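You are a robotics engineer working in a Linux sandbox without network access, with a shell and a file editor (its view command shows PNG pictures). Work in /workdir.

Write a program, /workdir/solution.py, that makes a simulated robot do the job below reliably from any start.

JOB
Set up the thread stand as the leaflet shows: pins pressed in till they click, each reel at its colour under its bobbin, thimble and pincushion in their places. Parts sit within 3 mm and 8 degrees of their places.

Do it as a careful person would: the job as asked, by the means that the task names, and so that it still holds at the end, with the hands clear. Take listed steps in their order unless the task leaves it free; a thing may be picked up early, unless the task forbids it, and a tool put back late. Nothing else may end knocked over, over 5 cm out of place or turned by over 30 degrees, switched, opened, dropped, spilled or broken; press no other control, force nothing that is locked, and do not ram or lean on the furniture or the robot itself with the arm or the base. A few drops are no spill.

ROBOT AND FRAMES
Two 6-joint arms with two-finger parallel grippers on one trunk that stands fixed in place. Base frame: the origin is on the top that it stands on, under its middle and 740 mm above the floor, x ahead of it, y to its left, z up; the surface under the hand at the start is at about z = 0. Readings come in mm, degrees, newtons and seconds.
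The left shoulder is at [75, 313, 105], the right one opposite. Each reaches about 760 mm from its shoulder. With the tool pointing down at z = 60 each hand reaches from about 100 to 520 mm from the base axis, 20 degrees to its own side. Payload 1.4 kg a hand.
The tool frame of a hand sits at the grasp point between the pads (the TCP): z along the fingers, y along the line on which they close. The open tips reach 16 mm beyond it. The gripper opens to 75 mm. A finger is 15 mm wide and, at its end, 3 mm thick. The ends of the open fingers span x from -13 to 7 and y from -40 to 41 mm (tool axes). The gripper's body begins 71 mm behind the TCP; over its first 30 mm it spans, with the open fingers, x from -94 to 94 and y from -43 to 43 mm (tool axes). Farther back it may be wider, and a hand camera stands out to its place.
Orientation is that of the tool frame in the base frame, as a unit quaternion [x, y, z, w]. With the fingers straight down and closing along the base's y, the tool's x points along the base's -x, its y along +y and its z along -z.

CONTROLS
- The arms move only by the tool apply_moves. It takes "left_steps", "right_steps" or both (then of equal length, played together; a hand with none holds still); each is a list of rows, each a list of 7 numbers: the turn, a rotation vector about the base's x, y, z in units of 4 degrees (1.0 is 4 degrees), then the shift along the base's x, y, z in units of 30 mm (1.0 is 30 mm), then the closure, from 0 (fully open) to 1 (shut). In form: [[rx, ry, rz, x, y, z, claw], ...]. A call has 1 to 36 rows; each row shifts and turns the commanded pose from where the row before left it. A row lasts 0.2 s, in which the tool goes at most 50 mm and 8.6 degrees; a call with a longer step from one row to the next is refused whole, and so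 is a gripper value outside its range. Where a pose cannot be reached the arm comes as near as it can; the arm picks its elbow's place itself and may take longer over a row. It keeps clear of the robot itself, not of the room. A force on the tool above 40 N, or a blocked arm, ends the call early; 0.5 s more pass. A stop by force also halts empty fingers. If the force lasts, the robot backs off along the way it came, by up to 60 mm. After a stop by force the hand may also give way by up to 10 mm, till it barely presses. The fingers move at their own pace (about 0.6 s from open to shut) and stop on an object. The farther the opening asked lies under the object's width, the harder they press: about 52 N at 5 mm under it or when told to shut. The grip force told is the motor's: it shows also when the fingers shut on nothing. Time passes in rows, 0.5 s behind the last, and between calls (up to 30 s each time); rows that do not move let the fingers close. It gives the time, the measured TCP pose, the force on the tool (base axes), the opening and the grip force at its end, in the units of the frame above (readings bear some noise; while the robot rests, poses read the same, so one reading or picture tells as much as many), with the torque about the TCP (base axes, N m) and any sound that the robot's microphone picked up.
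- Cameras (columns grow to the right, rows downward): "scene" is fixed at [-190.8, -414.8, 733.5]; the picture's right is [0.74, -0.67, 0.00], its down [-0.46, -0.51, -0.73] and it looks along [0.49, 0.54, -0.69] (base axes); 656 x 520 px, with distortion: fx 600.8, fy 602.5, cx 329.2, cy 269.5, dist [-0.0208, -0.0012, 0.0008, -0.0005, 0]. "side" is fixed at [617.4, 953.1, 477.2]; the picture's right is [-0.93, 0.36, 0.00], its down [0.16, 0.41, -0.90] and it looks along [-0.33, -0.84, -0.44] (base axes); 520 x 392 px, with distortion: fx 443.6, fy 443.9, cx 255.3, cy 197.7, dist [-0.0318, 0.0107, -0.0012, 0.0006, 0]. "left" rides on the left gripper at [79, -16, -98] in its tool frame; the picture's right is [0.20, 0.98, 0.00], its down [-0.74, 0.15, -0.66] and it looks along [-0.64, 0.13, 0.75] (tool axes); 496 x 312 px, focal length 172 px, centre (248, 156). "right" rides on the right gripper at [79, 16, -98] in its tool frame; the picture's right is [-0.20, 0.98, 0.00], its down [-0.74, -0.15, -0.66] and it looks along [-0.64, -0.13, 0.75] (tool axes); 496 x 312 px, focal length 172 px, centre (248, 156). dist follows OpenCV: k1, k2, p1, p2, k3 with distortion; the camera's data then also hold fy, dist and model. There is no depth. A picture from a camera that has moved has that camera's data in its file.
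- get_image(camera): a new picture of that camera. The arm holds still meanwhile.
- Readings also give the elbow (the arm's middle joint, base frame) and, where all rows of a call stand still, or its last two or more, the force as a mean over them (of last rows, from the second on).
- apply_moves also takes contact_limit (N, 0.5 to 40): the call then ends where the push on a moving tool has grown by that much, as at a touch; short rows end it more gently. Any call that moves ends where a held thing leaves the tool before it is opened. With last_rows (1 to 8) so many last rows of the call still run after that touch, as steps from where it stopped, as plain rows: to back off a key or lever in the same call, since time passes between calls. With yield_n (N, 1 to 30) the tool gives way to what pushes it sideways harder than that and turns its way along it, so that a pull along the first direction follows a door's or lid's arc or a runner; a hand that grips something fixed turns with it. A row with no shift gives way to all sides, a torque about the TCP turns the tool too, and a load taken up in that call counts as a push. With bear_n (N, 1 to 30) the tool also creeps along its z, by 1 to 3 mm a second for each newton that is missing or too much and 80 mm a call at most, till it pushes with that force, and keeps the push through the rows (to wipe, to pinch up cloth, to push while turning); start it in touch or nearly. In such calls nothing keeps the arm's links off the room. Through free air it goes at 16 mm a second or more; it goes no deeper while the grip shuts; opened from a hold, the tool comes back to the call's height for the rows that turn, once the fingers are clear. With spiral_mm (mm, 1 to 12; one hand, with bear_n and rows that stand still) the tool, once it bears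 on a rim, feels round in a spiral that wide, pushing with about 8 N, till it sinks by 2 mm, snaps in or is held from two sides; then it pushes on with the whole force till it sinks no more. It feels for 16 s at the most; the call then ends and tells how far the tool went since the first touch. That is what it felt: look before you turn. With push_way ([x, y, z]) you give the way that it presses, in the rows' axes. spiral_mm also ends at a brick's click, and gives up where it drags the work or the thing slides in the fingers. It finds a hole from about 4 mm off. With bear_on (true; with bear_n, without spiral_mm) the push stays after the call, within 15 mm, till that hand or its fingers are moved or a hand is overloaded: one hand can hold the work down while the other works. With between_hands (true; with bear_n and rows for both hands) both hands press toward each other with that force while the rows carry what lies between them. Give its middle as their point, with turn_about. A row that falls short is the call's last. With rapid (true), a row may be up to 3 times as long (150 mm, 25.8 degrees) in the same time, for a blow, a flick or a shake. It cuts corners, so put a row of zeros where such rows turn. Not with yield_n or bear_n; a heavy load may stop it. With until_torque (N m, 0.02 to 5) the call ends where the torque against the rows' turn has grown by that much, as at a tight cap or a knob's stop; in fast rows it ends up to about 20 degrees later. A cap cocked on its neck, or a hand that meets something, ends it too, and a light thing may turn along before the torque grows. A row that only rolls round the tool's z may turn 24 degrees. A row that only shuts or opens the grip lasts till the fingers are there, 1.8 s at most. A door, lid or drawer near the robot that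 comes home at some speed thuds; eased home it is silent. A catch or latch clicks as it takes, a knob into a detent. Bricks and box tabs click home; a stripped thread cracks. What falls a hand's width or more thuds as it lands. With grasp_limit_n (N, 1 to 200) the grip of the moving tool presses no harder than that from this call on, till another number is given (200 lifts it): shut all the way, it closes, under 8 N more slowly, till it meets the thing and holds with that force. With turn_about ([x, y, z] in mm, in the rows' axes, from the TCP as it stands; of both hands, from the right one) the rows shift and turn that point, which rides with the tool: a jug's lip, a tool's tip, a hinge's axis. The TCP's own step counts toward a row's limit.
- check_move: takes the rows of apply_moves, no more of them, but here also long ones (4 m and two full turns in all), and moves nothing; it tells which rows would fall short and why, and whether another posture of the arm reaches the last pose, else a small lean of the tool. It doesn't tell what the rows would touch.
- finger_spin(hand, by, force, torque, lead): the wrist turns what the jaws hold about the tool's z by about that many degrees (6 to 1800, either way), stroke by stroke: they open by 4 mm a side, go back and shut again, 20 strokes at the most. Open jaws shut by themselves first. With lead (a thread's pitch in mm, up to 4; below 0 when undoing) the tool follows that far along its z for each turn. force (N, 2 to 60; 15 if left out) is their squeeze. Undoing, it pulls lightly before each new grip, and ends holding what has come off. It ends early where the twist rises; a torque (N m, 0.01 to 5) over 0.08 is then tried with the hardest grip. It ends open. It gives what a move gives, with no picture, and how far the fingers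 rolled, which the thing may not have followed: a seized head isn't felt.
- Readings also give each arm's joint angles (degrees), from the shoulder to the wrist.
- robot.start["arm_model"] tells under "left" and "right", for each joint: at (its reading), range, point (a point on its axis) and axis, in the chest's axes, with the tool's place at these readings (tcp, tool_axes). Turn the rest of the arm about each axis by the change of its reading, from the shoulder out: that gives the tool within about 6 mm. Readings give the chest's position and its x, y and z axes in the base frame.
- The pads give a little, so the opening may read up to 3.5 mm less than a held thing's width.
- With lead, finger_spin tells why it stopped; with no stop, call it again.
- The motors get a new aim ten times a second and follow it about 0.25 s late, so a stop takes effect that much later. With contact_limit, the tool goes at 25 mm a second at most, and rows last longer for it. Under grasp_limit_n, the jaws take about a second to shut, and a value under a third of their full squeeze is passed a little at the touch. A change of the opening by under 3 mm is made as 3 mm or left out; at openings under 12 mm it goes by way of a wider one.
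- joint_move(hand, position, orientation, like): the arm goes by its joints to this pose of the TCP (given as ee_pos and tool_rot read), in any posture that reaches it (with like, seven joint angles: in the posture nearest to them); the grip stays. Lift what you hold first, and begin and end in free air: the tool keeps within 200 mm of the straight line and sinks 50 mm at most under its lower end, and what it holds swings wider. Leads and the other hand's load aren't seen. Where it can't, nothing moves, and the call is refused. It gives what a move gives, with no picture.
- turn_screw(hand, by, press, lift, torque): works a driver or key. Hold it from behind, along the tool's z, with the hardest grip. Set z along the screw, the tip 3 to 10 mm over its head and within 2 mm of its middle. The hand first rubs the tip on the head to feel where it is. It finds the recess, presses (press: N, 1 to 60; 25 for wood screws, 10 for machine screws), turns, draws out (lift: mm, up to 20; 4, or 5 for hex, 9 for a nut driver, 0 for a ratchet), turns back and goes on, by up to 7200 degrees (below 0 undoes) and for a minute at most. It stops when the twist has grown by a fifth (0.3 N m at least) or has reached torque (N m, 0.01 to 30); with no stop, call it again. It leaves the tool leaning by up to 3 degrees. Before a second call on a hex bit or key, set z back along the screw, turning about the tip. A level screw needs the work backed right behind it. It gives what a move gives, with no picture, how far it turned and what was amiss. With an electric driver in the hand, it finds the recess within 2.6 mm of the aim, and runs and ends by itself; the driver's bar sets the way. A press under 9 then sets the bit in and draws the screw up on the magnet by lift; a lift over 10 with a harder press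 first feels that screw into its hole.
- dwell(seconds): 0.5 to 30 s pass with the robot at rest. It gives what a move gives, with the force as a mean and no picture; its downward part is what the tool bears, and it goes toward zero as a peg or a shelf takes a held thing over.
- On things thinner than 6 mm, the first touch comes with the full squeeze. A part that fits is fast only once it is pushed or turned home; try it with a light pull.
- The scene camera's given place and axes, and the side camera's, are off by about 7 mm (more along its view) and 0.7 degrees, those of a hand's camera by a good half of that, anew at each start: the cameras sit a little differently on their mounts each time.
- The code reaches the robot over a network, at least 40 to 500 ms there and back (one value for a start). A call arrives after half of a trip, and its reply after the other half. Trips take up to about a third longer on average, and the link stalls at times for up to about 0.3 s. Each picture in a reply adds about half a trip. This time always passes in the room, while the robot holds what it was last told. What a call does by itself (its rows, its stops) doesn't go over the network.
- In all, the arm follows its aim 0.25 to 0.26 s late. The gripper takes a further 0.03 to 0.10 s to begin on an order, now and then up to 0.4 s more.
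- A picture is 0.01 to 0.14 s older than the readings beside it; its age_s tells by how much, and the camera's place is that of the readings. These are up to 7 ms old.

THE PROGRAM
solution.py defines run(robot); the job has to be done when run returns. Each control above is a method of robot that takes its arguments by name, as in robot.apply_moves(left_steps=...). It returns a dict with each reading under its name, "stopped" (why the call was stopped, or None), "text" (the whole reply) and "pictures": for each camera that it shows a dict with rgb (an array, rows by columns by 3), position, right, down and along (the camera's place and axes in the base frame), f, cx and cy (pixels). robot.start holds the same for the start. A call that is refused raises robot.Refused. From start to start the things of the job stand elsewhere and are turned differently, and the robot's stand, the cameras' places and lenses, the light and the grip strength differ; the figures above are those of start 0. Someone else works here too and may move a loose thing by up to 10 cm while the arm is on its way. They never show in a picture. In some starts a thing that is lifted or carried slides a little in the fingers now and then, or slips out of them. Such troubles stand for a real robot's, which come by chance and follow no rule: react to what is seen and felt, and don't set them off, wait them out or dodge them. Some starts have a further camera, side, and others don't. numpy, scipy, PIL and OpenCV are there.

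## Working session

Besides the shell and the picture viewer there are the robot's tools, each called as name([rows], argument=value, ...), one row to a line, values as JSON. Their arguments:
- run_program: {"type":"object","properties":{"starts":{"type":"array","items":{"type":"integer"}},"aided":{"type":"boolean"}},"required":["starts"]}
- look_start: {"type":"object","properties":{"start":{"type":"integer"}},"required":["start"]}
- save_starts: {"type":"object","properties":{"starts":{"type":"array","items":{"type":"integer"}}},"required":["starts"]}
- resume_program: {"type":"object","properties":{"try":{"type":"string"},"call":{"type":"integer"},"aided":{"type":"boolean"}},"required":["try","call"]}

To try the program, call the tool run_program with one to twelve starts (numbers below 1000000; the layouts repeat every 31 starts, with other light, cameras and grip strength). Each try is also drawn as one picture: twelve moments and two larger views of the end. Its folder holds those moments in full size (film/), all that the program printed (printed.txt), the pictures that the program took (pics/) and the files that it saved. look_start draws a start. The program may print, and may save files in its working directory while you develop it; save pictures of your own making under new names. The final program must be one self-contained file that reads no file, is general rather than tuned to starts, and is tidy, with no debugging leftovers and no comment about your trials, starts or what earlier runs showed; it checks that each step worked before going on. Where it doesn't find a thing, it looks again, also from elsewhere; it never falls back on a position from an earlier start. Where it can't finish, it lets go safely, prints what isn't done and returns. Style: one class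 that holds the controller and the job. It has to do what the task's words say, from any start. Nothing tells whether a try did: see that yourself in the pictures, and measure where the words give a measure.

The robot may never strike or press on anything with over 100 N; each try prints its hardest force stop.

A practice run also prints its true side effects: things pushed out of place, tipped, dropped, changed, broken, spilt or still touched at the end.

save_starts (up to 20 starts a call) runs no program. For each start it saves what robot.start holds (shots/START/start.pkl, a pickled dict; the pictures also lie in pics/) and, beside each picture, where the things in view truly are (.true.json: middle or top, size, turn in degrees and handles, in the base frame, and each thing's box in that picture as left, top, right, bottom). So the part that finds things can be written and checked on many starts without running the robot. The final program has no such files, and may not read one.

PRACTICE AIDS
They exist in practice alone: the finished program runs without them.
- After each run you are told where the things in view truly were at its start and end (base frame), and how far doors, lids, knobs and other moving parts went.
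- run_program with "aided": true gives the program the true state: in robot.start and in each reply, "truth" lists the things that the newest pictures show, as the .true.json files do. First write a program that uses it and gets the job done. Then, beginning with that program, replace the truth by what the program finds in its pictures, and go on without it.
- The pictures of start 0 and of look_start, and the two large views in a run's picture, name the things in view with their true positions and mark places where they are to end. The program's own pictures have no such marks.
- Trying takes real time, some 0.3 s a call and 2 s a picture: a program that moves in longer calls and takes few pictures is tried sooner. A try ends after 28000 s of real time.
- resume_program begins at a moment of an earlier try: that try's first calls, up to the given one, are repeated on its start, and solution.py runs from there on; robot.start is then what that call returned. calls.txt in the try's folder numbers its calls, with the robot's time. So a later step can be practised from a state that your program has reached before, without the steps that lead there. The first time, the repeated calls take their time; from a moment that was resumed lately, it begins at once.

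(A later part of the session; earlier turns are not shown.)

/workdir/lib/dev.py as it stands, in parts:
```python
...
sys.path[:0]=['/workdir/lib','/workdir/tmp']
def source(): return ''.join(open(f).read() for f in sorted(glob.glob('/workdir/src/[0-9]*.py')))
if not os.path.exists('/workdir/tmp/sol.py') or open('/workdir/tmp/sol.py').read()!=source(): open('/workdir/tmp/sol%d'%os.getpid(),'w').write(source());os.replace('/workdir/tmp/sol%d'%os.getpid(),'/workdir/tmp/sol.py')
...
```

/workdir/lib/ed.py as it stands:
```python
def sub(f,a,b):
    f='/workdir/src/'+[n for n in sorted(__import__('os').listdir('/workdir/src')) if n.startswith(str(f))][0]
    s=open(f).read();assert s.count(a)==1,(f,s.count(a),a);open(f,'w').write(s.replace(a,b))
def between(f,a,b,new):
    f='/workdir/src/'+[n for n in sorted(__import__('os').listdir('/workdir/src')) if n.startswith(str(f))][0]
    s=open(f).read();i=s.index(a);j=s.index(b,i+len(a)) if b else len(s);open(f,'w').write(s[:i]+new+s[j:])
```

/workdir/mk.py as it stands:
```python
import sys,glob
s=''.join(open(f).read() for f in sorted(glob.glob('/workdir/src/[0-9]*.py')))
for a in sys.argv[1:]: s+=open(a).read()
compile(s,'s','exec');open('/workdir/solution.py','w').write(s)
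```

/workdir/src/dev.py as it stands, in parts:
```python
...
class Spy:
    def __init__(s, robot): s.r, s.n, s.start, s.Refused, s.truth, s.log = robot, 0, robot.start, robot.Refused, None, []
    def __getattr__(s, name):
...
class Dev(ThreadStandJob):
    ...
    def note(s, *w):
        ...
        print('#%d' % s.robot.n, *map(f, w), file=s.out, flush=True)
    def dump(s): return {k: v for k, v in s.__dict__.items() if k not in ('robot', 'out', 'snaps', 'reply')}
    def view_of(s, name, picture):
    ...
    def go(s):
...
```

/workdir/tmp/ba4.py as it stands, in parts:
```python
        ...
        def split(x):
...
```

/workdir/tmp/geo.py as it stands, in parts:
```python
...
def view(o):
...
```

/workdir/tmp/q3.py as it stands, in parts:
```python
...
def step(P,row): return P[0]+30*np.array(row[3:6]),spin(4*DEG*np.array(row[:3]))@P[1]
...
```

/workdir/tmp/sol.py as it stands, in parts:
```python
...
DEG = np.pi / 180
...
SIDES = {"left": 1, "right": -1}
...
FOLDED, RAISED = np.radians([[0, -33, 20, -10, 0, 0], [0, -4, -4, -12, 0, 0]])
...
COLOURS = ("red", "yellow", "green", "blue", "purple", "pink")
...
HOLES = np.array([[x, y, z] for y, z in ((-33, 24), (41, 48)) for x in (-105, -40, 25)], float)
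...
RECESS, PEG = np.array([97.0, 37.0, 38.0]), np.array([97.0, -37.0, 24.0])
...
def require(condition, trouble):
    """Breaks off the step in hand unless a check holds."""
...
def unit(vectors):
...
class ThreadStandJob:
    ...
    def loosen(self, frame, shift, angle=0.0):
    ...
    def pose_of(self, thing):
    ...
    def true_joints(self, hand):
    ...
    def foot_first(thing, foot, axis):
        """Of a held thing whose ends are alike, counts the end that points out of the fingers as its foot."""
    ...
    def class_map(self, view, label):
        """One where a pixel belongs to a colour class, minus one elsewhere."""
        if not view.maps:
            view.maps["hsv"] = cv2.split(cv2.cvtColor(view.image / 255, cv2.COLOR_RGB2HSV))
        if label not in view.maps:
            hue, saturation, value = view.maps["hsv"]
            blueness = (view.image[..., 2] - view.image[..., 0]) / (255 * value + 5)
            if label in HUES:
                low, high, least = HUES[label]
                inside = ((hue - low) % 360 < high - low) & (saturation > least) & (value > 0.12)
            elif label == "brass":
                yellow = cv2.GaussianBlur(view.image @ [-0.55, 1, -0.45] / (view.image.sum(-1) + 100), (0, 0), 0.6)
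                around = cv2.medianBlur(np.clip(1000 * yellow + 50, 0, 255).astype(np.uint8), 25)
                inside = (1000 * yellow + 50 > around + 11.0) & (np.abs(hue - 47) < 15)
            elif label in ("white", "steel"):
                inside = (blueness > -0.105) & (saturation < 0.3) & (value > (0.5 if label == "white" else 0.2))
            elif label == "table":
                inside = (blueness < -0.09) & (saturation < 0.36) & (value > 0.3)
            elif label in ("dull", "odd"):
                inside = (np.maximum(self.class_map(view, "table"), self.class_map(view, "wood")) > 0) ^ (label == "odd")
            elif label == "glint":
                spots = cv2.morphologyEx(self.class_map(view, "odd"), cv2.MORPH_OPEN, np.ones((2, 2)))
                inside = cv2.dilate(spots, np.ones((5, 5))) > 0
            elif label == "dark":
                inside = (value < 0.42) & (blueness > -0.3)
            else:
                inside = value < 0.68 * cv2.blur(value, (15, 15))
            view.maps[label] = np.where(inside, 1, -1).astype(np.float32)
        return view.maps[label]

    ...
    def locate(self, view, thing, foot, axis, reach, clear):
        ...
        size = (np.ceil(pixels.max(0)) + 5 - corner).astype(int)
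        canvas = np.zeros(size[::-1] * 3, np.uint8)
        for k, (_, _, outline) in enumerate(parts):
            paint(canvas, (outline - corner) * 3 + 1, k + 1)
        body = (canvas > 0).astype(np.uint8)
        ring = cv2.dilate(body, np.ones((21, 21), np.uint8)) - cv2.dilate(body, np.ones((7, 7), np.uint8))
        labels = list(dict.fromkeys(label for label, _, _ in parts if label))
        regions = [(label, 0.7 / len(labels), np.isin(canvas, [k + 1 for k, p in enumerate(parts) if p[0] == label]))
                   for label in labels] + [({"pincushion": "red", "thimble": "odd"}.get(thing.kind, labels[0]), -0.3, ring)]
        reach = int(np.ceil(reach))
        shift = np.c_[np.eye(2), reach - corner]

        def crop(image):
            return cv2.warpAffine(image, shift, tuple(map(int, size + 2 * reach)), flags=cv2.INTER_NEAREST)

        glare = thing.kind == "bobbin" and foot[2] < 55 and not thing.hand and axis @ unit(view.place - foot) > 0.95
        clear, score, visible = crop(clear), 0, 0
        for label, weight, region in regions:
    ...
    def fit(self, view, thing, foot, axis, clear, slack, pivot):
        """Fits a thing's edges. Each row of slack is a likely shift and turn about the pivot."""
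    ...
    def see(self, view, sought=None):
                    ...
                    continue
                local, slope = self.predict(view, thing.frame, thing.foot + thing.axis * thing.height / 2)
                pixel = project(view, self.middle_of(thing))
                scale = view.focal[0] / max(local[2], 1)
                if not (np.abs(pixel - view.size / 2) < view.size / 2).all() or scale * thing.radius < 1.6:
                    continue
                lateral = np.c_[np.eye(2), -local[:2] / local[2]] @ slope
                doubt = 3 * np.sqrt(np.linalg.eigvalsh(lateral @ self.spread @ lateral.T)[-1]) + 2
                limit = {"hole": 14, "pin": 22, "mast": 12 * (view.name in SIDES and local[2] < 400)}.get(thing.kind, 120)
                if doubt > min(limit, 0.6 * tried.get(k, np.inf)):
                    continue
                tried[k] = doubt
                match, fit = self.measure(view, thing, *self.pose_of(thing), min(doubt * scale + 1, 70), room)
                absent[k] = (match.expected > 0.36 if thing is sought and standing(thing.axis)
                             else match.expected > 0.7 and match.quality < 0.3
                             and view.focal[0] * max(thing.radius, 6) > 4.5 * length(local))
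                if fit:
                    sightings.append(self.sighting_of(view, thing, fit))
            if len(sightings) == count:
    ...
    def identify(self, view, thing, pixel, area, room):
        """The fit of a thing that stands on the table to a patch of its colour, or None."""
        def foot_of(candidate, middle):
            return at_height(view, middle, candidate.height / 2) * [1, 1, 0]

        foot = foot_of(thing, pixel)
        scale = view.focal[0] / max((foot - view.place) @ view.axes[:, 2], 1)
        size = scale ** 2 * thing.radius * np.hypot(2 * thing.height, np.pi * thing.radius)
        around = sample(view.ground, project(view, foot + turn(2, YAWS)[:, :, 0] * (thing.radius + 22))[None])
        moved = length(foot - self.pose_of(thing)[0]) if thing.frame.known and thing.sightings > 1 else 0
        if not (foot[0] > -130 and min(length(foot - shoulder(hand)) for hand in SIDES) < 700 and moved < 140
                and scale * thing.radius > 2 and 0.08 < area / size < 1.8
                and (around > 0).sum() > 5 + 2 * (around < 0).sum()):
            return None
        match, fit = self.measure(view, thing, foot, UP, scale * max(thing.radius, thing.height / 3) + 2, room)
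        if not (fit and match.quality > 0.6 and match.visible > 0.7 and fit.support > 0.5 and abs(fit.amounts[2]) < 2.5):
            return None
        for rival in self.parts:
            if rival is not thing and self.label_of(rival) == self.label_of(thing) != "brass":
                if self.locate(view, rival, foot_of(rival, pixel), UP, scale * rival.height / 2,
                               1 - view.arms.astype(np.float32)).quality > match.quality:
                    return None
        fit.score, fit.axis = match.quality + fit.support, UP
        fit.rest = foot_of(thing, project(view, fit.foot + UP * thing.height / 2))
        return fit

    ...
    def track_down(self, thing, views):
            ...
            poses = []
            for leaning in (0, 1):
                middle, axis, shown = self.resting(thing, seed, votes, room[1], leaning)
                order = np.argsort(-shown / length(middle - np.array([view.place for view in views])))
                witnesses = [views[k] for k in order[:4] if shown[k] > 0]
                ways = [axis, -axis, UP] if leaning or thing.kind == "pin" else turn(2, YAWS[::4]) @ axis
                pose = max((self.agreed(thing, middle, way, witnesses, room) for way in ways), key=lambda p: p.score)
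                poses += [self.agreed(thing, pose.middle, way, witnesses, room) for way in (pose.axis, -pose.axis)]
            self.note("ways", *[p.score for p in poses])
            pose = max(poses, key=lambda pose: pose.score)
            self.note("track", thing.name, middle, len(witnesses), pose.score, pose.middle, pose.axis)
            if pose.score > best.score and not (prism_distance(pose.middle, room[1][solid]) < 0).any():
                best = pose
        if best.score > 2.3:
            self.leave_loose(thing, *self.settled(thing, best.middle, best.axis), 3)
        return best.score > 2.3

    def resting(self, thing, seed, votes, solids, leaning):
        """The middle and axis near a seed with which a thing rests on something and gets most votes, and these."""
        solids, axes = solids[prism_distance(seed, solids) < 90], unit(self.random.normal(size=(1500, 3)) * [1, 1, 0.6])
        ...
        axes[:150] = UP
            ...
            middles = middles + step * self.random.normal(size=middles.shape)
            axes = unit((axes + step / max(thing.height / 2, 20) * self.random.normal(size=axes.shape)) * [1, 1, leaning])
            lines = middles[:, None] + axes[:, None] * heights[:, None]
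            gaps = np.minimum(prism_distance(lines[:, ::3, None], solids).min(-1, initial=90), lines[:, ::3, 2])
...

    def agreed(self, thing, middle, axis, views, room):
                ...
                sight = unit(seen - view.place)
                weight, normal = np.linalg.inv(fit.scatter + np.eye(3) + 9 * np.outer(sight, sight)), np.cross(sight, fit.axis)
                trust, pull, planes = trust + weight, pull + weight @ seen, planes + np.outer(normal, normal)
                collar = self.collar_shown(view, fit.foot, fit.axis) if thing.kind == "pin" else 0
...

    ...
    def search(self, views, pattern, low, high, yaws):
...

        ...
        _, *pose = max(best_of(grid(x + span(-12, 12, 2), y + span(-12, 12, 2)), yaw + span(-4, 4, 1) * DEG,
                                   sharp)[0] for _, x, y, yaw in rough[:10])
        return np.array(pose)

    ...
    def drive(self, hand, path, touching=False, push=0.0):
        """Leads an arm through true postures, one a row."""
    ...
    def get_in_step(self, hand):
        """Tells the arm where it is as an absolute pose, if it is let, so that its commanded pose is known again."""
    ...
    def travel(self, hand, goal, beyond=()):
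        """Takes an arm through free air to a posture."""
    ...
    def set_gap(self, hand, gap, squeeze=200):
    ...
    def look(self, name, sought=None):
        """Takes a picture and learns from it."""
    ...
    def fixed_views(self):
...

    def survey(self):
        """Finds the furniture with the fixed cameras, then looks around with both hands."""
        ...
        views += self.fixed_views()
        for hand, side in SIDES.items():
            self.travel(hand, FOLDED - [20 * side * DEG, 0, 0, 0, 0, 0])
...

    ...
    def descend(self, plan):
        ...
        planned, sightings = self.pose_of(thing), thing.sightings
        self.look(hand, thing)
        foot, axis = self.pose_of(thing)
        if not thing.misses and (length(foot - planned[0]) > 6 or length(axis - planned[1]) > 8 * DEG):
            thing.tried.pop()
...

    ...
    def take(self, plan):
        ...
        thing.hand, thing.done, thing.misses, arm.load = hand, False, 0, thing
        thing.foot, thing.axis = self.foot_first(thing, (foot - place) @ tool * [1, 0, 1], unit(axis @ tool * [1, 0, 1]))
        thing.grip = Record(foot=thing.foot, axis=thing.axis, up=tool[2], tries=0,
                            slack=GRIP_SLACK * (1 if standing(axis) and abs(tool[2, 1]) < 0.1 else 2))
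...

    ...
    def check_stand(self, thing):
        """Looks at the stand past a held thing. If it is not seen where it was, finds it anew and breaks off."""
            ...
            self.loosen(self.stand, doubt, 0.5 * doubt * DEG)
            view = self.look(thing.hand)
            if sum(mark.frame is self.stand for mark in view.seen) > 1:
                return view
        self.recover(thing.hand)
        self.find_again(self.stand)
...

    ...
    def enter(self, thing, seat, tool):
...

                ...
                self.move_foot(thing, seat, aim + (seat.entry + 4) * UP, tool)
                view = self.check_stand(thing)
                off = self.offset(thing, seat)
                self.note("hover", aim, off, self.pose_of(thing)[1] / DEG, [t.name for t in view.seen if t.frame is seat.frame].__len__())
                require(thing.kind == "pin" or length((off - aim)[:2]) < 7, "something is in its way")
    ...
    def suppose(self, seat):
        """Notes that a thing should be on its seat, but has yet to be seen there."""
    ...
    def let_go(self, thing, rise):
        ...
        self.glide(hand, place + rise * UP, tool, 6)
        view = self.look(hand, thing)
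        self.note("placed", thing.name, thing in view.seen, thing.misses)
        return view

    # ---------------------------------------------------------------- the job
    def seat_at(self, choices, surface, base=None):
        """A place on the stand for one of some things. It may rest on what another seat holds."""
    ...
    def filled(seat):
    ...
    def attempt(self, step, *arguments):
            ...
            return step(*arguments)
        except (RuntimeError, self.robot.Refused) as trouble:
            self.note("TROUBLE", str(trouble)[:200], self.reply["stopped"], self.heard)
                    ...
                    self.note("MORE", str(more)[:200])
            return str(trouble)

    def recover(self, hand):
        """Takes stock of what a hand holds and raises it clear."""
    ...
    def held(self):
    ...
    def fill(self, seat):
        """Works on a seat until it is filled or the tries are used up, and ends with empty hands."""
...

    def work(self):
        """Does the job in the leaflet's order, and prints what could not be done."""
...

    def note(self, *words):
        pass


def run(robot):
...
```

```bash
cd /workdir && PYTHONPATH=lib python - <<'E'
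from ed import *
between(5,'''    def survey(self):''','''        for hand, side in SIDES.items():''','''    def withdraw(self, hand):
        """Raises an arm from where it starts, while nothing is known of the table, and folds it."""
        self.get_in_step(hand)
        self.look(hand)
        start = self.true_joints(hand)
        self.drive(hand, np.linspace(start, start - [0, 22 * DEG, 0, 0, 0, 0], 9)[1:])
        self.travel(hand, FOLDED)

    def survey(self, first_views):
        """Finds the furniture with the fixed cameras, then looks around with both hands."""
        views = first_views + self.fixed_views()
''')
sub(5,'''            view = self.look(thing.hand)
            if sum(mark.frame is self.stand for mark in view.seen) > 1:
                return view
''','''            if sum(mark.frame is self.stand for mark in self.look(thing.hand).seen) > 1:
                return
''')
sub(5,"                view = self.check_stand(thing)\n","                self.check_stand(thing)\n")
sub(5,", [t.name for t in view.seen if t.frame is seat.frame].__len__())",", 0)")
sub(5,'''        view = self.look(hand, thing)
        self.note("placed", thing.name, thing in view.seen, thing.misses)
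        return view
''','''        self.look(hand, thing)
        self.note("placed", thing.name, thing.misses)
''')
between(6,'''        except (RuntimeError, self.robot.Refused) as trouble:''','''            return str(trouble)''','''        except Exception as trouble:
            self.note("TROUBLE", repr(trouble)[:200], self.reply["stopped"], self.heard)
            self.loosen(self.stand, 2, 0.5 * DEG)
            for hand in SIDES:
                with contextlib.suppress(Exception):
                    self.recover(hand)
''')
between(6,'''    def work(self):''','''    def note(self''','''    def assemble(self):
        """Fills the seats in the leaflet's order, checks them all, and mends what is amiss. Gives what is not done."""
        pins = [self.seat_at(self.pins, hole) for hole in HOLES]
        reels = [self.seat_at([reel], *rest) for reel, *rest in zip(self.reels, HOLES, pins)]
        bobbins = [self.seat_at([bobbin], *rest) for bobbin, *rest in zip(self.bobbins, HOLES, reels)]
        others = [self.seat_at([self.thimble], PEG), self.seat_at([self.cushion], RECESS)]
        for _ in range(2):
            for seat in pins * 2 + reels * 2 + bobbins * 2 + others * 2:
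                if not self.held() and (seat.base is None or self.filled(seat.base)):
                    self.fill(seat)
            seated = [seat for seat in bobbins + others if self.filled(seat)]
            for seat in seated:
                self.suppose(seat)
            if not self.attempt(self.confirm, seated) and all(map(self.filled, seated)):
                break
        names = [f"the pin at {colour}" for colour in COLOURS] + [s.choices[0].name for s in reels + bobbins + others]
        return [f"{name}: {seat.trouble}" for name, seat in zip(names, pins + reels + bobbins + others)
                if not self.filled(seat)]

    def work(self):
        """Does the job, takes the hands clear, and prints what could not be done."""
        views = [self.view_of(name, self.robot.start["pictures"][name]) for name in self.cameras]
        for hand in SIDES:
            self.attempt(self.withdraw, hand)
        if all(self.attempt(self.survey, views) for _ in range(3)):
            undone = ["the whole job: the hands could not look over the table"]
        else:
            undone = self.assemble()
        for hand in SIDES:
            self.attempt(self.park, hand)
        for line in undone:
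            print("Not done:", line)

''')
s=open('src/dev.py').read()
s=s.replace("    def dump(s):","""    def recover(s, hand):
        try: super().recover(hand)
        except Exception as e: s.note('MORE', repr(e)[:200]); raise
    def attempt(s, step, *a):
        def inner(*a):
            try: return step(*a)
            except (RuntimeError, s.robot.Refused): raise
            except Exception: print(traceback.format_exc()[-700:]); raise
        return super().attempt(inner, *a)
    def dump(s):""")
open('src/dev.py','w').write(s)
E
cat > fin.py <<'E'
"""Builds the tidy solution (notes stripped) into the given path and lints it."""
import sys,glob,re,ast
s=''.join(open(f).read() for f in sorted(glob.glob('/workdir/src/[0-9]*.py')))
s=s.replace('''\n    def note(self, *words):\n        pass\n''','')
s='\n'.join(l.rstrip() for l in s.split('\n') if 'self.note(' not in l)
tree=ast.parse(s);open(sys.argv[1],'w').write(s)
for i,l in enumerate(s.split('\n'),1):
    if len(l)>120: print('long',i,l.strip()[:70])
for f in ast.walk(tree):
    if isinstance(f,ast.FunctionDef):
        names=[n for n in ast.walk(f) if isinstance(n,ast.Name)]
        loads={n.id for n in names if isinstance(n.ctx,ast.Load)}
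        un=({n.id for n in names if isinstance(n.ctx,ast.Store)}|{a.arg for a in f.args.args})-loads-{'_'}
        if un: print('unused in',f.name,un)
        if len(re.findall(r'\b'+f.name+r'\b',s))<2 and f.name not in('run','__init__'): print('unused function',f.name)
for n in tree.body:
    if isinstance(n,ast.Assign):
        for m in ast.walk(n.targets[0]):
            if isinstance(m,ast.Name) and len(re.findall(r'\b'+m.id+r'\b',s))<2: print('unused const',m.id)
keys={k.arg for n in ast.walk(tree) if isinstance(n,ast.Call) and getattr(n.func,'id','')=='Record' for k in n.keywords}
keys|={n.attr for n in ast.walk(tree) if isinstance(n,ast.Attribute) and isinstance(n.ctx,ast.Store)}
print('unread fields',keys-{n.attr for n in ast.walk(tree) if isinstance(n,ast.Attribute) and isinstance(n.ctx,ast.Load)})
print(len(s.split('\n')),'lines')
E
python fin.py tmp/final.py; python -m pyflakes tmp/final.py 2>&1 | head -3
```

```text
long 940 inside = (np.maximum(self.class_map(view, "table"), self.class_map(vie
long 1002 for label in labels] + [({"pincushion": "red", "thimble": "odd"}.get(t
long 1147 limit = {"hole": 14, "pin": 22, "mast": 12 * (view.name in SIDES and l
long 1223 if not (fit and match.quality > 0.6 and match.visible > 0.7 and fit.su
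long 1299 axes = unit((axes + step / max(thing.height / 2, 20) * self.random.nor
long 1318 weight, normal = np.linalg.inv(fit.scatter + np.eye(3) + 9 * np.outer(
long 1816 thing.foot, thing.axis = self.foot_first(thing, (foot - place) @ tool 
unread fields set()
2205 lines
python3.13: No module named pyflakes
```

```bash
cd /workdir && PYTHONPATH=lib python - <<'E'
from ed import *
sub(3,'''                inside = (np.maximum(self.class_map(view, "table"), self.class_map(view, "wood")) > 0) ^ (label == "odd")
''','''                plain = np.maximum(self.class_map(view, "table"), self.class_map(view, "wood")) > 0
                inside = plain if label == "dull" else ~plain
''')
sub(3,'''                   for label in labels] + [({"pincushion": "red", "thimble": "odd"}.get(thing.kind, labels[0]), -0.3, ring)]
''','''                   for label in labels]
        regions.append(({"pincushion": "red", "thimble": "odd"}.get(thing.kind, labels[0]), -0.3, ring))
''')
sub(3,'''                limit = {"hole": 14, "pin": 22, "mast": 12 * (view.name in SIDES and local[2] < 400)}.get(thing.kind, 120)
                if doubt > min(limit, 0.6 * tried.get(k, np.inf)):
''','''                limits = {"hole": 14, "pin": 22, "mast": 12 * (view.name in SIDES and local[2] < 400)}
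                if doubt > min(limits.get(thing.kind, 120), 0.6 * tried.get(k, np.inf)):
''')
sub(3,'''        if not (fit and match.quality > 0.6 and match.visible > 0.7 and fit.support > 0.5 and abs(fit.amounts[2]) < 2.5):
''','''        if not (fit and match.quality > 0.6 and match.visible > 0.7
                and fit.support > 0.5 and abs(fit.amounts[2]) < 2.5):
''')
sub(3,'''            axes = unit((axes + step / max(thing.height / 2, 20) * self.random.normal(size=axes.shape)) * [1, 1, leaning])
''','''            axes = axes + step / max(thing.height / 2, 20) * self.random.normal(size=axes.shape)
            axes = unit(axes * [1, 1, leaning])
''')
sub(3,'''                weight, normal = np.linalg.inv(fit.scatter + np.eye(3) + 9 * np.outer(sight, sight)), np.cross(sight, fit.axis)
''','''                weight = np.linalg.inv(fit.scatter + np.eye(3) + 9 * np.outer(sight, sight))
                normal = np.cross(sight, fit.axis)
''')
sub(5,'''        thing.foot, thing.axis = self.foot_first(thing, (foot - place) @ tool * [1, 0, 1], unit(axis @ tool * [1, 0, 1]))
''','''        centred = tool * [1, 0, 1]
        thing.foot, thing.axis = self.foot_first(thing, (foot - place) @ centred, unit(axis @ centred))
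''')
sub(3,'''                                   sharp)[0] for''','''                               sharp)[0] for''')
E
python fin.py tmp/final.py; python mk.py src/dev.py tmp/x_drop.py; cat tmp/d1.py | head -30; python tmp/d1.py 033 | cut -c1-150 | tail -45
```

```text
unread fields set()
2211 lines
import sys,glob,re
for f in sorted(glob.glob('/workdir/runs/%s*/notes.txt'%sys.argv[1])):
    print('==',f.split('/')[-2]);cur='';tr=None
    short={'it is not where it was seen':'NW','the fingers missed it':'MISS','no hand can take it':'NOHAND','it is not to be seen':'UNSEEN','it has been moved':'MOVED','there is no room to set it down':'NOROOM','it does not go in':'NOGO','dropped':''}
    for l in open(f):
        w=l.split()
        if len(w)<2: continue
        if w[1]=='DROP':
            if cur: print(cur[:int(sys.argv[2]) if len(sys.argv)>2 else 230])
            cur=f'{w[0]} {w[2]} {w[3]}:';name=w[2]+' '+w[3];done=False
        if not cur or done: continue
        if w[1]=='plan' and name==w[2]+' '+w[3]:
            a=[float(x) for x in re.findall(r'\[(.*?)\]',l)[-1].split()];p=[float(x) for x in re.findall(r'\[(.*?)\]',l)[-2].split()]
            cur+=f' {w[0]}P(z{p[2]:.0f},{a[2]:.1f})'
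        if w[1]=='TROUBLE':
            t=l.split('TROUBLE ')[1];cur+=' '+next((v for k,v in short.items() if t.startswith(k)),t[:32].replace(' ','_'))
        if w[1]=='placed' and name==w[2]+' '+w[3]: cur+=' '+('SEAT' if last=='seated' else 'down');done=last=='seated'
        if w[1] in('seated','shut','TROUBLE'): last=w[1]
    print(cur[:230])
 the_stand_has_been_moved_None_
 the_stand_has_been_moved_None_

#878 pin 4:  #1112P(z7,-0.1) down #1145P(z7,-0.1) NOROOM NOROOM NOROOM NOROOM NOROOM NOROOM NOROOM NOROOM down
#1183 red reel:  #1202P(z0,1.0) SEAT
#1276 blue reel:  #1298P(z39,0.0) NW #1314P(z39,0.0) SEAT
#1364 purple reel:  #1383P(z15,0.0) SEAT
#1606 pink bobbin:  #1624P(z48,1.0) #1641P(z48,1.0) NW #1663P(z10,0.0) SEAT
#1714 the thimble:  #1733P(z0,1.0) NW #1755P(z22,0.0) NW NOHAND NOHAND NOHAND
#1789 the pincushion:  #1808P(z0,1.0) SEAT
== 033_start14
#95 pin 1:  NOGO NOGO down #417P(z0,1.0) NW #521P(z7,-0.1) SEAT
#573 pin 2: 
#618 pin 3: 
#660 pin 4:  #682P(z9,1.0) NW #789P(z26,0.7) NOGO SEAT
#1170 pin 6:  the_stand_has_been_moved_None_sn the_stand_has_been_moved_None_sn the_stand_has_been_moved_None_sn NW NW NOGO it_has_slid_in_the_fingers
#2378 red reel:  #2398P(z0,1.0) SEAT
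#2433 yellow reel:  UNSEEN UNSEEN #2588P(z13,0.5) NW UNSEEN UNSEEN
#2747 green reel:  #2769P(z24,1.0) SEAT
#2856 pink reel:  #2874P(z0,1.0) SEAT
#3046 red bobbin:  #3064P(z0,1.0) SEAT
#3161 pink bobbin:  #3180P(z10,0.3) SEAT
== 033_start15
#94 pin 1:  #181P(z7,-0.1) SEAT
#261 pin 3:  SEAT
#380 pin 4:  #399P(z0,1.0) SEAT
#455 pin 5:  #481P(z55,-0.1) SEAT
#536 pin 6:  #556P(z7,-0.1) down #595P(z7,-0.1) SEAT
#680 yellow reel:  #698P(z0,1.0) SEAT
#757 blue reel:  #775P(z63,0.0) NW #795P(z63,0.0) NW #814P(z63,0.0) NW #833P(z63,0.0) NW #851P(z63,0.0) NW
#871 purple reel: 
#960 red bobbin:  #982P(z24,1.0) #998P(z24,1.0) NW #1021P(z10,0.0) down #1047P(z10,0.0) SEAT
#1124 green bobbin:  #1146P(z0,1.0) SEAT
#1213 purple bobbin:  #1233P(z24,1.0) SEAT
#1266 pink bobbin:  #1287P(z48,1.0) SEAT
== 033_start18
#96 pin 1:  #118P(z26,0.6) it_has_slid_in_the_fingers_None_ down
#217 pin 2:  it_is_out_of_reach_None_snap

#436 pin 3: 
#546 pin 4: 
#626 pin 6:  #644P(z24,1.0) NOGO SEAT
#1176 purple reel:  #1269P(z15,0.0) down #1293P(z15,0.0) NW #1311P(z15,0.0) down #1339P(z0,1.0) SEAT
#1491 purple bobbin: 
#1556 the pincushion:  #1574P(z48,1.0) NOGO down #1669P(z0,1.0) NW #1684P(z0,1.0) SEAT
```

```bash
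cd /workdir && python - <<'E'
import glob,re,pickle,sys
sys.path[:0]=['lib']
for f in sorted(glob.glob('/workdir/runs/0[2-4]*/notes.txt')):
    kind=None;L=open(f).read()
    if 'DROP' in L: continue
    ls=L.split('\n')
    for i,l in enumerate(ls):
        w=l.split()
        if len(w)>3 and w[1]=='plan': kind=w[2]+' '+w[3];last='plan'
        if len(w)>1 and w[1]=='TROUBLE' and ('held thing left' in l or 'left the fingers' in l):
            prev=[x.split()[1] for x in ls[max(0,i-4):i] if len(x.split())>1 and x.split()[1] not in('load','barred')]
            nxt=[x for x in ls[i:i+60] if ' plan ' in x][:1]
            print(f.split('/')[-2],w[0],kind,prev[-1:],re.sub(r'\s+',' ',' '.join(re.findall(r'\[.*?\]',nxt[0])[-2:])) if nxt else '')
E
```

```text
020_start82 #444 pink reel ['stance'] [223.65 657.01 0. ] [0. 0. 1.]
022_start82 #106 red bobbin ['stance'] [-14.45 74.21 0. ] [0. 0. 1.]
029_start105 #290 pin 6 ['stance'] [360.78 310.23 -0. ] [0. 0. 1.]
030_start101 #453 pink reel ['stance'] [322.35 414.06 15. ] [0.99 0.13 0. ]
030_start107 #457 red bobbin ['shut'] [ 315.68 -327.15 0. ] [0. 0. 1.]
030_start98 #221 pin 4 ['stance'] [254.17 -29.16 8. ] [0. 0. 1.]
032_start105 #290 pin 6 ['shut'] [ 356.25 -243.68 7.05] [0. 0. 1.]
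032_start111 #447 blue reel ['stance'] [329.77 436.78 0. ] [0. 0. 1.]
036_start118 #530 pink reel ['stance'] [368.08 568.57 15. ] [0.25 0.97 0. ]
040_start186 #614 purple bobbin ['stance'] [146.71 68.38 10.5 ] [0.67 0.74 0. ]
040_start242 #471 purple reel ['stance'] [407.45 396.85 15. ] [-0.41 0.91 0. ]
041_start258 #555 green bobbin ['stance'] [ 232.51 -303.76 0. ] [0. 0. 1.]
042_start274 #671 pink bobbin ['shut'] [ 304.58 -326.64 10.5 ] [-0.44 -0.9 0. ]
```

```bash
cd /workdir && cat > tmp/x_drop2.py <<'E'

class Drop(Dev):
    """Test harness: lets go of things soon after they are lifted, once each."""
    dropped=()
    def drive(s, hand, path, touching=False, push=0.0):
        arm=s.arms[hand];t=arm.load
        if t and getattr(s,'carrying',0) and t.name not in s.dropped and len(path)>3 and s.rng.random()<RATE[t.kind]*s.carrying:
            s.dropped+=(t.name,);k=int(min(len(path)*s.rng.uniform(.6,1.1),s.rng.uniform(6,18)) if s.carrying<1 else s.rng.uniform(2,min(len(path),17)))
            super().drive(hand,path[:max(k,2)])
            s.note('DROP',t.name,*s.pose_of(t))
            s.set_gap(hand,arm.gap+2.5);s.set_gap(hand,0)
            require(False,'dropped')
        super().drive(hand,path,touching,push)
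    def carry(s,thing,seat,tool):
        s.carrying=1 if seat.entry else 0
        try: super().carry(thing,seat,tool)
        finally: s.carrying=0
    def take(s,plan):
        s.carrying=.35
        try: super().take(plan)
        finally: s.carrying=0
    def main(s):
        s.rng=np.random.default_rng(int(abs(s.robot.start['left_ee_pos'][0])*10));s.work()
RATE=dict(pin=.25,reel=.17,bobbin=.17,thimble=.5,pincushion=.3)
def run(robot): Drop(robot).go()
E
sed -i "s/t=l.split('TROUBLE ')\[1\];/t=l.split('TROUBLE ')[1].replace(\"RuntimeError('\",'');/" tmp/d1.py
python mk.py src/dev.py tmp/x_drop2.py
```

```text
(no output)
```

run_program(starts=[277,278,279,280,281,282,283,285])

```text
start 277: the program ran to its end; ended at 2590 s after 1303 calls; force stops 0; side effects: none; picture: runs/043_start277/film.png
truly, at the start (base frame, mm): thread stand middle [322.0, -169.0, 24.0], turned 29.0 degrees; red cotton reel middle [317.0, 32.0, 21.0], turned -158.0 degrees; red wound bobbin middle [464.0, -566.0, 6.0], turned 124.0 degrees; yellow cotton reel middle [237.0, 32.0, 21.0], turned 45.0 degrees; yellow wound bobbin middle [681.0, -364.0, 6.0], turned -100.0 degrees; green cotton reel middle [159.0, 258.0, 21.0], turned -90.0 degrees; green wound bobbin middle [371.0, -394.0, 6.0], turned -73.0 degrees; blue cotton reel middle [150.0, -71.0, 21.0], turned 140.0 degrees; blue wound bobbin middle [499.0, -266.0, 6.0], turned -176.0 degrees; purple cotton reel middle [338.0, 94.0, 21.0], turned -68.0 degrees; purple wound bobbin middle [265.0, -409.0, 6.0], turned 56.0 degrees; pink cotton reel middle [222.0, 119.0, 21.0], turned -15.0 degrees; pink wound bobbin middle [335.0, -367.0, 6.0], turned -46.0 degrees; steel thimble middle [95.0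, -17.0, 11.0], turned -5.0 degrees; red pincushion middle [89.0, -152.0, 19.0], turned -21.0 degrees; brass reel pin middle [513.0, -204.0, 48.0], turned -38.0 degrees
truly, at the end (base frame, mm): thread stand middle [322.0, -169.0, 24.0], turned 29.0 degrees; red cotton reel middle [247.0, -249.0, 47.0], turned 125.0 degrees; red wound bobbin middle [247.0, -249.0, 74.0], turned 170.0 degrees; yellow cotton reel middle [304.0, -217.0, 47.0], turned 154.0 degrees; yellow wound bobbin middle [304.0, -218.0, 74.0], turned -36.0 degrees; green cotton reel middle [361.0, -185.0, 47.0], turned -110.0 degrees; green wound bobbin middle [361.0, -185.0, 74.0], turned -38.0 degrees; blue cotton reel middle [212.0, -185.0, 71.0], turned 111.0 degrees; blue wound bobbin middle [212.0, -184.0, 98.0], turned -108.0 degrees; purple cotton reel middle [267.0, -153.0, 71.0], turned -83.0 degrees; purple wound bobbin middle [268.0, -153.0, 98.0], turned 123.0 degrees; pink cotton reel middle [324.0, -121.0, 71.0], turned -53.0 degrees; pink wound bobbin middle [324.0, -122.0, 98.0], turned -5.0 degrees; steel thimble middle [426.0, -155.0, 35.0], turned -23.0 degrees; red pincushion middle [389.0, -89.0, 57.0], turned -41.0 degrees

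start 278: the program ran to its end; ended at 2280 s after 1274 calls; force stops 0; side effects: none; picture: runs/043_start278/film.png
truly, at the start (base frame, mm): thread stand middle [351.0, 81.0, 24.0], turned -68.0 degrees; red cotton reel middle [436.0, 406.0, 21.0], turned -115.0 degrees; red wound bobbin middle [57.0, -129.0, 6.0], turned 71.0 degrees; yellow cotton reel middle [333.0, 363.0, 21.0], turned 74.0 degrees; yellow wound bobbin middle [273.0, -276.0, 6.0], turned 9.0 degrees; green cotton reel middle [347.0, 448.0, 21.0], turned -124.0 degrees; green wound bobbin middle [196.0, -109.0, 6.0], turned 95.0 degrees; blue cotton reel middle [276.0, 338.0, 21.0], turned -81.0 degrees; blue wound bobbin middle [149.0, -65.0, 6.0], turned -174.0 degrees; purple cotton reel middle [486.0, 276.0, 21.0], turned -127.0 degrees; purple wound bobbin middle [180.0, -177.0, 6.0], turned -111.0 degrees; pink cotton reel middle [244.0, 387.0, 21.0], turned 86.0 degrees; pink wound bobbin middle [191.0, -37.0, 6.0], turned -135.0 degrees; steel thimble middle [308.0, 278.0, 11.0], turned -108.0 degrees; red pincushion middle [157.0, 267.0, 19.0], turned -112.0 degrees; brass reel pin middle [353.0, -142.0, 48.0], turned -105.0 degrees
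truly, at the end (base frame, mm): thread stand middle [351.0, 81.0, 24.0], turned -68.0 degrees; red cotton reel middle [280.0, 165.0, 47.0], turned -115.0 degrees; red wound bobbin middle [280.0, 165.0, 74.0], turned -92.0 degrees; yellow cotton reel middle [304.0, 106.0, 47.0], turned -8.0 degrees; yellow wound bobbin middle [304.0, 105.0, 74.0], turned 55.0 degrees; green cotton reel middle [329.0, 45.0, 47.0], turned -139.0 degrees; green wound bobbin middle [329.0, 45.0, 74.0], turned 93.0 degrees; blue cotton reel middle [348.0, 194.0, 71.0], turned -111.0 degrees; blue wound bobbin middle [349.0, 194.0, 98.0], turned -123.0 degrees; purple cotton reel middle [373.0, 134.0, 71.0], turned -146.0 degrees; purple wound bobbin middle [373.0, 134.0, 98.0], turned -87.0 degrees; pink cotton reel middle [397.0, 74.0, 71.0], turned 9.0 degrees; pink wound bobbin middle [398.0, 74.0, 98.0], turned -39.0 degrees; steel thimble middle [352.0, -23.0, 35.0], turned 172.0 degrees; red pincushion middle [421.0, 5.0, 57.0], turned 82.0 degrees; brass reel pin middle [305.0, 106.0, 50.0], turned -76.0 degrees

start 279: the program ran to its end; ended at 3326 s after 1735 calls; force stops 0; side effects: none; picture: runs/043_start279/film.png
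truly, at the start (base frame, mm): thread stand middle [313.0, 216.0, 24.0], turned 174.0 degrees; red cotton reel middle [500.0, 475.0, 21.0], turned 40.0 degrees; red wound bobbin middle [24.0, -76.0, 6.0], turned -153.0 degrees; yellow cotton reel middle [248.0, 429.0, 21.0], turned 73.0 degrees; yellow wound bobbin middle [266.0, -85.0, 6.0], turned -110.0 degrees; green cotton reel middle [377.0, 500.0, 21.0], turned 87.0 degrees; green wound bobbin middle [225.0, 85.0, 6.0], turned -89.0 degrees; blue cotton reel middle [322.0, 370.0, 21.0], turned 65.0 degrees; blue wound bobbin middle [242.0, -42.0, 6.0], turned -119.0 degrees; purple cotton reel middle [411.0, 427.0, 21.0], turned 94.0 degrees; purple wound bobbin middle [88.0, 87.0, 6.0], turned 45.0 degrees; pink cotton reel middle [345.0, 582.0, 21.0], turned -160.0 degrees; pink wound bobbin middle [311.0, 87.0, 6.0], turned -68.0 degrees; steel thimble middle [145.0, 373.0, 11.0], turned -79.0 degrees; red pincushion middle [249.0, 493.0, 19.0], turned -66.0 degrees; brass reel pin middle [415.0, 26.0, 48.0], turned -106.0 degrees
truly, at the end (base frame, mm): thread stand middle [313.0, 216.0, 24.0], turned 174.0 degrees; red cotton reel middle [422.0, 237.0, 47.0], turned 63.0 degrees; red wound bobbin middle [422.0, 235.0, 74.0], turned -39.0 degrees; yellow cotton reel middle [357.0, 244.0, 47.0], turned 104.0 degrees; yellow wound bobbin middle [355.0, 244.0, 74.0], turned -58.0 degrees; green cotton reel middle [292.0, 251.0, 47.0], turned -173.0 degrees; green wound bobbin middle [291.0, 253.0, 74.0], turned -51.0 degrees; blue cotton reel middle [412.0, 165.0, 71.0], turned 27.0 degrees; blue wound bobbin middle [412.0, 164.0, 98.0], turned -77.0 degrees; purple cotton reel middle [347.0, 170.0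, 71.0], turned 50.0 degrees; purple wound bobbin middle [347.0, 171.0, 98.0], turned 109.0 degrees; pink cotton reel middle [283.0, 179.0, 71.0], turned 122.0 degrees; pink wound bobbin middle [283.0, 178.0, 98.0], turned -62.0 degrees; steel thimble middle [222.0, 263.0, 35.0], turned 127.0 degrees; red pincushion middle [212.0, 190.0, 57.0], turned -140.0 degrees; brass reel pin middle [292.0, 252.0, 50.0], turned -142.0 degrees

start 280: the program ran to its end; ended at 2466 s after 1395 calls; force stops 0; side effects: none; picture: runs/043_start280/film.png
truly, at the start (base frame, mm): thread stand middle [260.0, 124.0, 24.0], turned 17.0 degrees; red cotton reel middle [447.0, 253.0, 21.0], turned 3.0 degrees; red wound bobbin middle [221.0, -119.0, 6.0], turned -11.0 degrees; yellow cotton reel middle [391.0, 400.0, 21.0], turned -130.0 degrees; yellow wound bobbin middle [305.0, -241.0, 6.0], turned 171.0 degrees; green cotton reel middle [294.0, 431.0, 21.0], turned -147.0 degrees; green wound bobbin middle [195.0, -72.0, 6.0], turned 151.0 degrees; blue cotton reel middle [272.0, 329.0, 21.0], turned -104.0 degrees; blue wound bobbin middle [282.0, -168.0, 6.0], turned 140.0 degrees; purple cotton reel middle [384.0, 336.0, 21.0], turned 144.0 degrees; purple wound bobbin middle [110.0, -55.0, 6.0], turned -1.0 degrees; pink cotton reel middle [234.0, 550.0, 21.0], turned 18.0 degrees; pink wound bobbin middle [370.0, -17.0, 6.0], turned 14.0 degrees; steel thimble middle [309.0, 276.0, 11.0], turned 60.0 degrees; red pincushion middle [197.0, 406.0, 19.0], turned -88.0 degrees; brass reel pin middle [371.0, -135.0, 48.0], turned -58.0 degrees
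truly, at the end (base frame, mm): 
Not done: red bobbin: no hand can take it

start 281: the program ran to its end; ended at 2599 s after 1468 calls; force stops 0; side effects: none; picture: runs/043_start281/film.png
truly, at the start (base frame, mm): thread stand middle [233.0, 72.0, 24.0], turned -4.0 degrees; red cotton reel middle [395.0, 405.0, 21.0], turned -63.0 degrees; red wound bobbin middle [158.0, -199.0, 6.0], turned 46.0 degrees; yellow cotton reel middle [233.0, 310.0, 21.0], turned -105.0 degrees; yellow wound bobbin middle [347.0, -164.0, 6.0], turned -158.0 degrees; green cotton reel middle [486.0, 486.0, 21.0], turned 14.0 degrees; green wound bobbin middle [140.0, -122.0, 6.0], turned 175.0 degrees; blue cotton reel middle [287.0, 215.0, 21.0], turned 88.0 degrees; blue wound bobbin middle [180.0, -47.0, 6.0], turned -103.0 degrees; purple cotton reel middle [393.0, 209.0, 21.0], turned 19.0 degrees; purple wound bobbin middle [96.0, -74.0, 6.0], turned -128.0 degrees; pink cotton reel middle [382.0, 323.0, 21.0], turned -177.0 degrees; pink wound bobbin middle [317.0, -108.0, 6.0], turned -166.0 degrees; steel thimble middle [181.0, 310.0, 11.0], turned -159.0 degrees; red pincushion middle [230.0, 431.0, 19.0], turned -101.0 degrees; brass reel pin middle [416.0, -103.0, 48.0], turned -98.0 degrees
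truly, at the end (base frame, mm): thread stand middle [233.0, 72.0, 24.0], turned -4.0 degrees; red cotton reel middle [127.0, 47.0, 47.0], turned -153.0 degrees; red wound bobbin middle [126.0, 47.0, 74.0], turned 37.0 degrees; yellow cotton reel middle [192.0, 41.0, 47.0], turned 172.0 degrees; yellow wound bobbin middle [191.0, 42.0, 74.0], turned -98.0 degrees; green cotton reel middle [257.0, 37.0, 47.0], turned -61.0 degrees; green wound bobbin middle [256.0, 36.0, 74.0], turned -175.0 degrees; blue cotton reel middle [131.0, 120.0, 71.0], turned 43.0 degrees; blue wound bobbin middle [132.0, 120.0, 98.0], turned -88.0 degrees; purple cotton reel middle [197.0, 115.0, 72.0], turned -139.0 degrees; purple wound bobbin middle [197.0, 116.0, 98.0], turned -94.0 degrees; pink cotton reel middle [262.0, 110.0, 71.0], turned 130.0 degrees; pink wound bobbin middle [261.0, 111.0, 98.0], turned -150.0 degrees; steel thimble middle [206.0, -108.0, 8.0], turned -169.0 degrees; red pincushion middle [334.0, 102.0, 57.0], turned 173.0 degrees; brass reel pin middle [126.0, 47.0, 50.0], turned -61.0 degrees
Not done: the thimble: it did not get to its seat

start 282: the program ran to its end; ended at 2985 s after 1850 calls; force stops 1, the hardest at 40 N; side effects: none; picture: runs/043_start282/film.png
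truly, at the start (base frame, mm): thread stand middle [315.0, 194.0, 24.0], turned -108.0 degrees; red cotton reel middle [371.0, 437.0, 21.0], turned -91.0 degrees; red wound bobbin middle [142.0, -149.0, 6.0], turned 38.0 degrees; yellow cotton reel middle [278.0, 523.0, 21.0], turned -21.0 degrees; yellow wound bobbin middle [208.0, -199.0, 6.0], turned 53.0 degrees; green cotton reel middle [377.0, 551.0, 21.0], turned 48.0 degrees; green wound bobbin middle [188.0, -6.0, 6.0], turned 55.0 degrees; blue cotton reel middle [310.0, 413.0, 21.0], turned -49.0 degrees; blue wound bobbin middle [281.0, -93.0, 6.0], turned -14.0 degrees; purple cotton reel middle [442.0, 416.0, 21.0], turned 88.0 degrees; purple wound bobbin middle [230.0, -86.0, 6.0], turned 135.0 degrees; pink cotton reel middle [409.0, 603.0, 21.0], turned -87.0 degrees; pink wound bobbin middle [389.0, 15.0, 6.0], turned -102.0 degrees; steel thimble middle [156.0, 303.0, 11.0], turned 21.0 degrees; red pincushion middle [106.0, 464.0, 19.0], turned -88.0 degrees; brass reel pin middle [341.0, -58.0, 48.0], turned -74.0 degrees
truly, at the end (base frame, mm): thread stand middle [315.0, 194.0, 24.0], turned -108.0 degrees; red cotton reel middle [315.0, 304.0, 47.0], turned -128.0 degrees; red wound bobbin middle [314.0, 304.0, 74.0], turned 119.0 degrees; yellow cotton reel middle [295.0, 243.0, 47.0], turned -83.0 degrees; yellow wound bobbin middle [295.0, 243.0, 74.0], turned 91.0 degrees; green cotton reel middle [276.0, 181.0, 47.0], turned -21.0 degrees; green wound bobbin middle [275.0, 181.0, 74.0], turned 91.0 degrees; blue cotton reel middle [387.0, 281.0, 71.0], turned -73.0 degrees; blue wound bobbin middle [386.0, 282.0, 98.0], turned 48.0 degrees; purple cotton reel middle [367.0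, 219.0, 71.0], turned -32.0 degrees; purple wound bobbin middle [366.0, 221.0, 98.0], turned 162.0 degrees; pink cotton reel middle [409.0, 603.0, 21.0], turned -87.0 degrees; pink wound bobbin middle [389.0, 15.0, 6.0], turned -102.0 degrees; steel thimble middle [250.0, 114.0, 35.0], turned -107.0 degrees; red pincushion middle [322.0, 91.0, 57.0], turned 138.0 degrees; brass reel pin middle [315.0, 304.0, 50.0], turned -178.0 degrees
Not done: the pin at pink: it does not click
Not done: pink reel: an earlier step is not done
Not done: pink bobbin: an earlier step is not done

start 283: the program ran to its end; ended at 1865 s after 1053 calls; force stops 0; side effects: none; picture: runs/043_start283/film.png
truly, at the start (base frame, mm): thread stand middle [264.0, 170.0, 24.0], turned 2.0 degrees; red cotton reel middle [432.0, 416.0, 21.0], turned 11.0 degrees; red wound bobbin middle [202.0, -212.0, 6.0], turned 147.0 degrees; yellow cotton reel middle [289.0, 460.0, 21.0], turned -161.0 degrees; yellow wound bobbin middle [380.0, -250.0, 6.0], turned 32.0 degrees; green cotton reel middle [440.0, 519.0, 21.0], turned -55.0 degrees; green wound bobbin middle [112.0, -141.0, 6.0], turned -46.0 degrees; blue cotton reel middle [316.0, 303.0, 21.0], turned -115.0 degrees; blue wound bobbin middle [330.0, -185.0, 6.0], turned -84.0 degrees; purple cotton reel middle [334.0, 360.0, 21.0], turned -84.0 degrees; purple wound bobbin middle [238.0, -34.0, 6.0], turned 64.0 degrees; pink cotton reel middle [193.0, 510.0, 21.0], turned 134.0 degrees; pink wound bobbin middle [207.0, -123.0, 6.0], turned -77.0 degrees; steel thimble middle [262.0, 329.0, 11.0], turned -92.0 degrees; red pincushion middle [161.0, 406.0, 19.0], turned -98.0 degrees; brass reel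 pin middle [355.0, -27.0, 48.0], turned -82.0 degrees
truly, at the end (base frame, mm): thread stand middle [264.0, 170.0, 24.0], turned 2.0 degrees; red cotton reel middle [159.0, 133.0, 47.0], turned -49.0 degrees; red wound bobbin middle [160.0, 132.0, 74.0], turned -102.0 degrees; yellow cotton reel middle [225.0, 136.0, 47.0], turned 125.0 degrees; yellow wound bobbin middle [224.0, 135.0, 74.0], turned 88.0 degrees; green cotton reel middle [290.0, 139.0, 47.0], turned -130.0 degrees; green wound bobbin middle [289.0, 138.0, 74.0], turned -1.0 degrees; blue cotton reel middle [158.0, 207.0, 71.0], turned -122.0 degrees; blue wound bobbin middle [157.0, 206.0, 98.0], turned -24.0 degrees; purple cotton reel middle [221.0, 209.0, 71.0], turned -123.0 degrees; purple wound bobbin middle [222.0, 210.0, 98.0], turned 96.0 degrees; pink cotton reel middle [286.0, 212.0, 71.0], turned 58.0 degrees; pink wound bobbin middle [286.0, 211.0, 98.0], turned -166.0 degrees; steel thimble middle [362.0, 137.0, 35.0], turned -131.0 degrees; red pincushion middle [358.0, 211.0, 57.0], turned 179.0 degrees; brass reel pin middle [160.0, 132.0, 50.0], turned -61.0 degrees

start 285: the program ran to its end; ended at 2207 s after 1141 calls; force stops 0; side effects: none; picture: runs/043_start285/film.png
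truly, at the start (base frame, mm): thread stand middle [256.0, 7.0, 24.0], turned -93.0 degrees; red cotton reel middle [356.0, 315.0, 21.0], turned 41.0 degrees; red wound bobbin middle [304.0, -308.0, 6.0], turned -171.0 degrees; yellow cotton reel middle [247.0, 280.0, 21.0], turned -86.0 degrees; yellow wound bobbin middle [314.0, -261.0, 6.0], turned 154.0 degrees; green cotton reel middle [468.0, 372.0, 21.0], turned -57.0 degrees; green wound bobbin middle [97.0, -23.0, 6.0], turned -43.0 degrees; blue cotton reel middle [280.0, 218.0, 21.0], turned -112.0 degrees; blue wound bobbin middle [219.0, -248.0, 6.0], turned -34.0 degrees; purple cotton reel middle [378.0, 249.0, 21.0], turned -38.0 degrees; purple wound bobbin middle [136.0, -233.0, 6.0], turned -58.0 degrees; pink cotton reel middle [330.0, 389.0, 21.0], turned 24.0 degrees; pink wound bobbin middle [296.0, -179.0, 6.0], turned 41.0 degrees; steel thimble middle [60.0, 119.0, 11.0], turned 34.0 degrees; red pincushion middle [228.0, 335.0, 19.0], turned -87.0 degrees; brass reel pin middle [373.0, -233.0, 48.0], turned -66.0 degrees
truly, at the end (base frame, mm): thread stand middle [256.0, 7.0, 24.0], turned -93.0 degrees; red cotton reel middle [228.0, 113.0, 47.0], turned 34.0 degrees; red wound bobbin middle [229.0, 113.0, 74.0], turned -108.0 degrees; yellow cotton reel middle [226.0, 50.0, 47.0], turned -108.0 degrees; yellow wound bobbin middle [227.0, 51.0, 74.0], turned 179.0 degrees; green cotton reel middle [222.0, -16.0, 47.0], turned -32.0 degrees; green wound bobbin middle [222.0, -17.0, 74.0], turned 28.0 degrees; blue cotton reel middle [301.0, 109.0, 71.0], turned -127.0 degrees; blue wound bobbin middle [301.0, 108.0, 98.0], turned 33.0 degrees; purple cotton reel middle [299.0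, 45.0, 71.0], turned -76.0 degrees; purple wound bobbin middle [299.0, 44.0, 98.0], turned 109.0 degrees; pink cotton reel middle [295.0, -21.0, 71.0], turned -49.0 degrees; pink wound bobbin middle [295.0, -21.0, 98.0], turned 160.0 degrees; steel thimble middle [431.0, -371.0, 9.0], turned -102.0 degrees; red pincushion middle [286.0, -92.0, 57.0], turned -171.0 degrees; brass reel pin middle [229.0, 113.0, 50.0], turned -12.0 degrees
Not done: the thimble: no hand can take it
```

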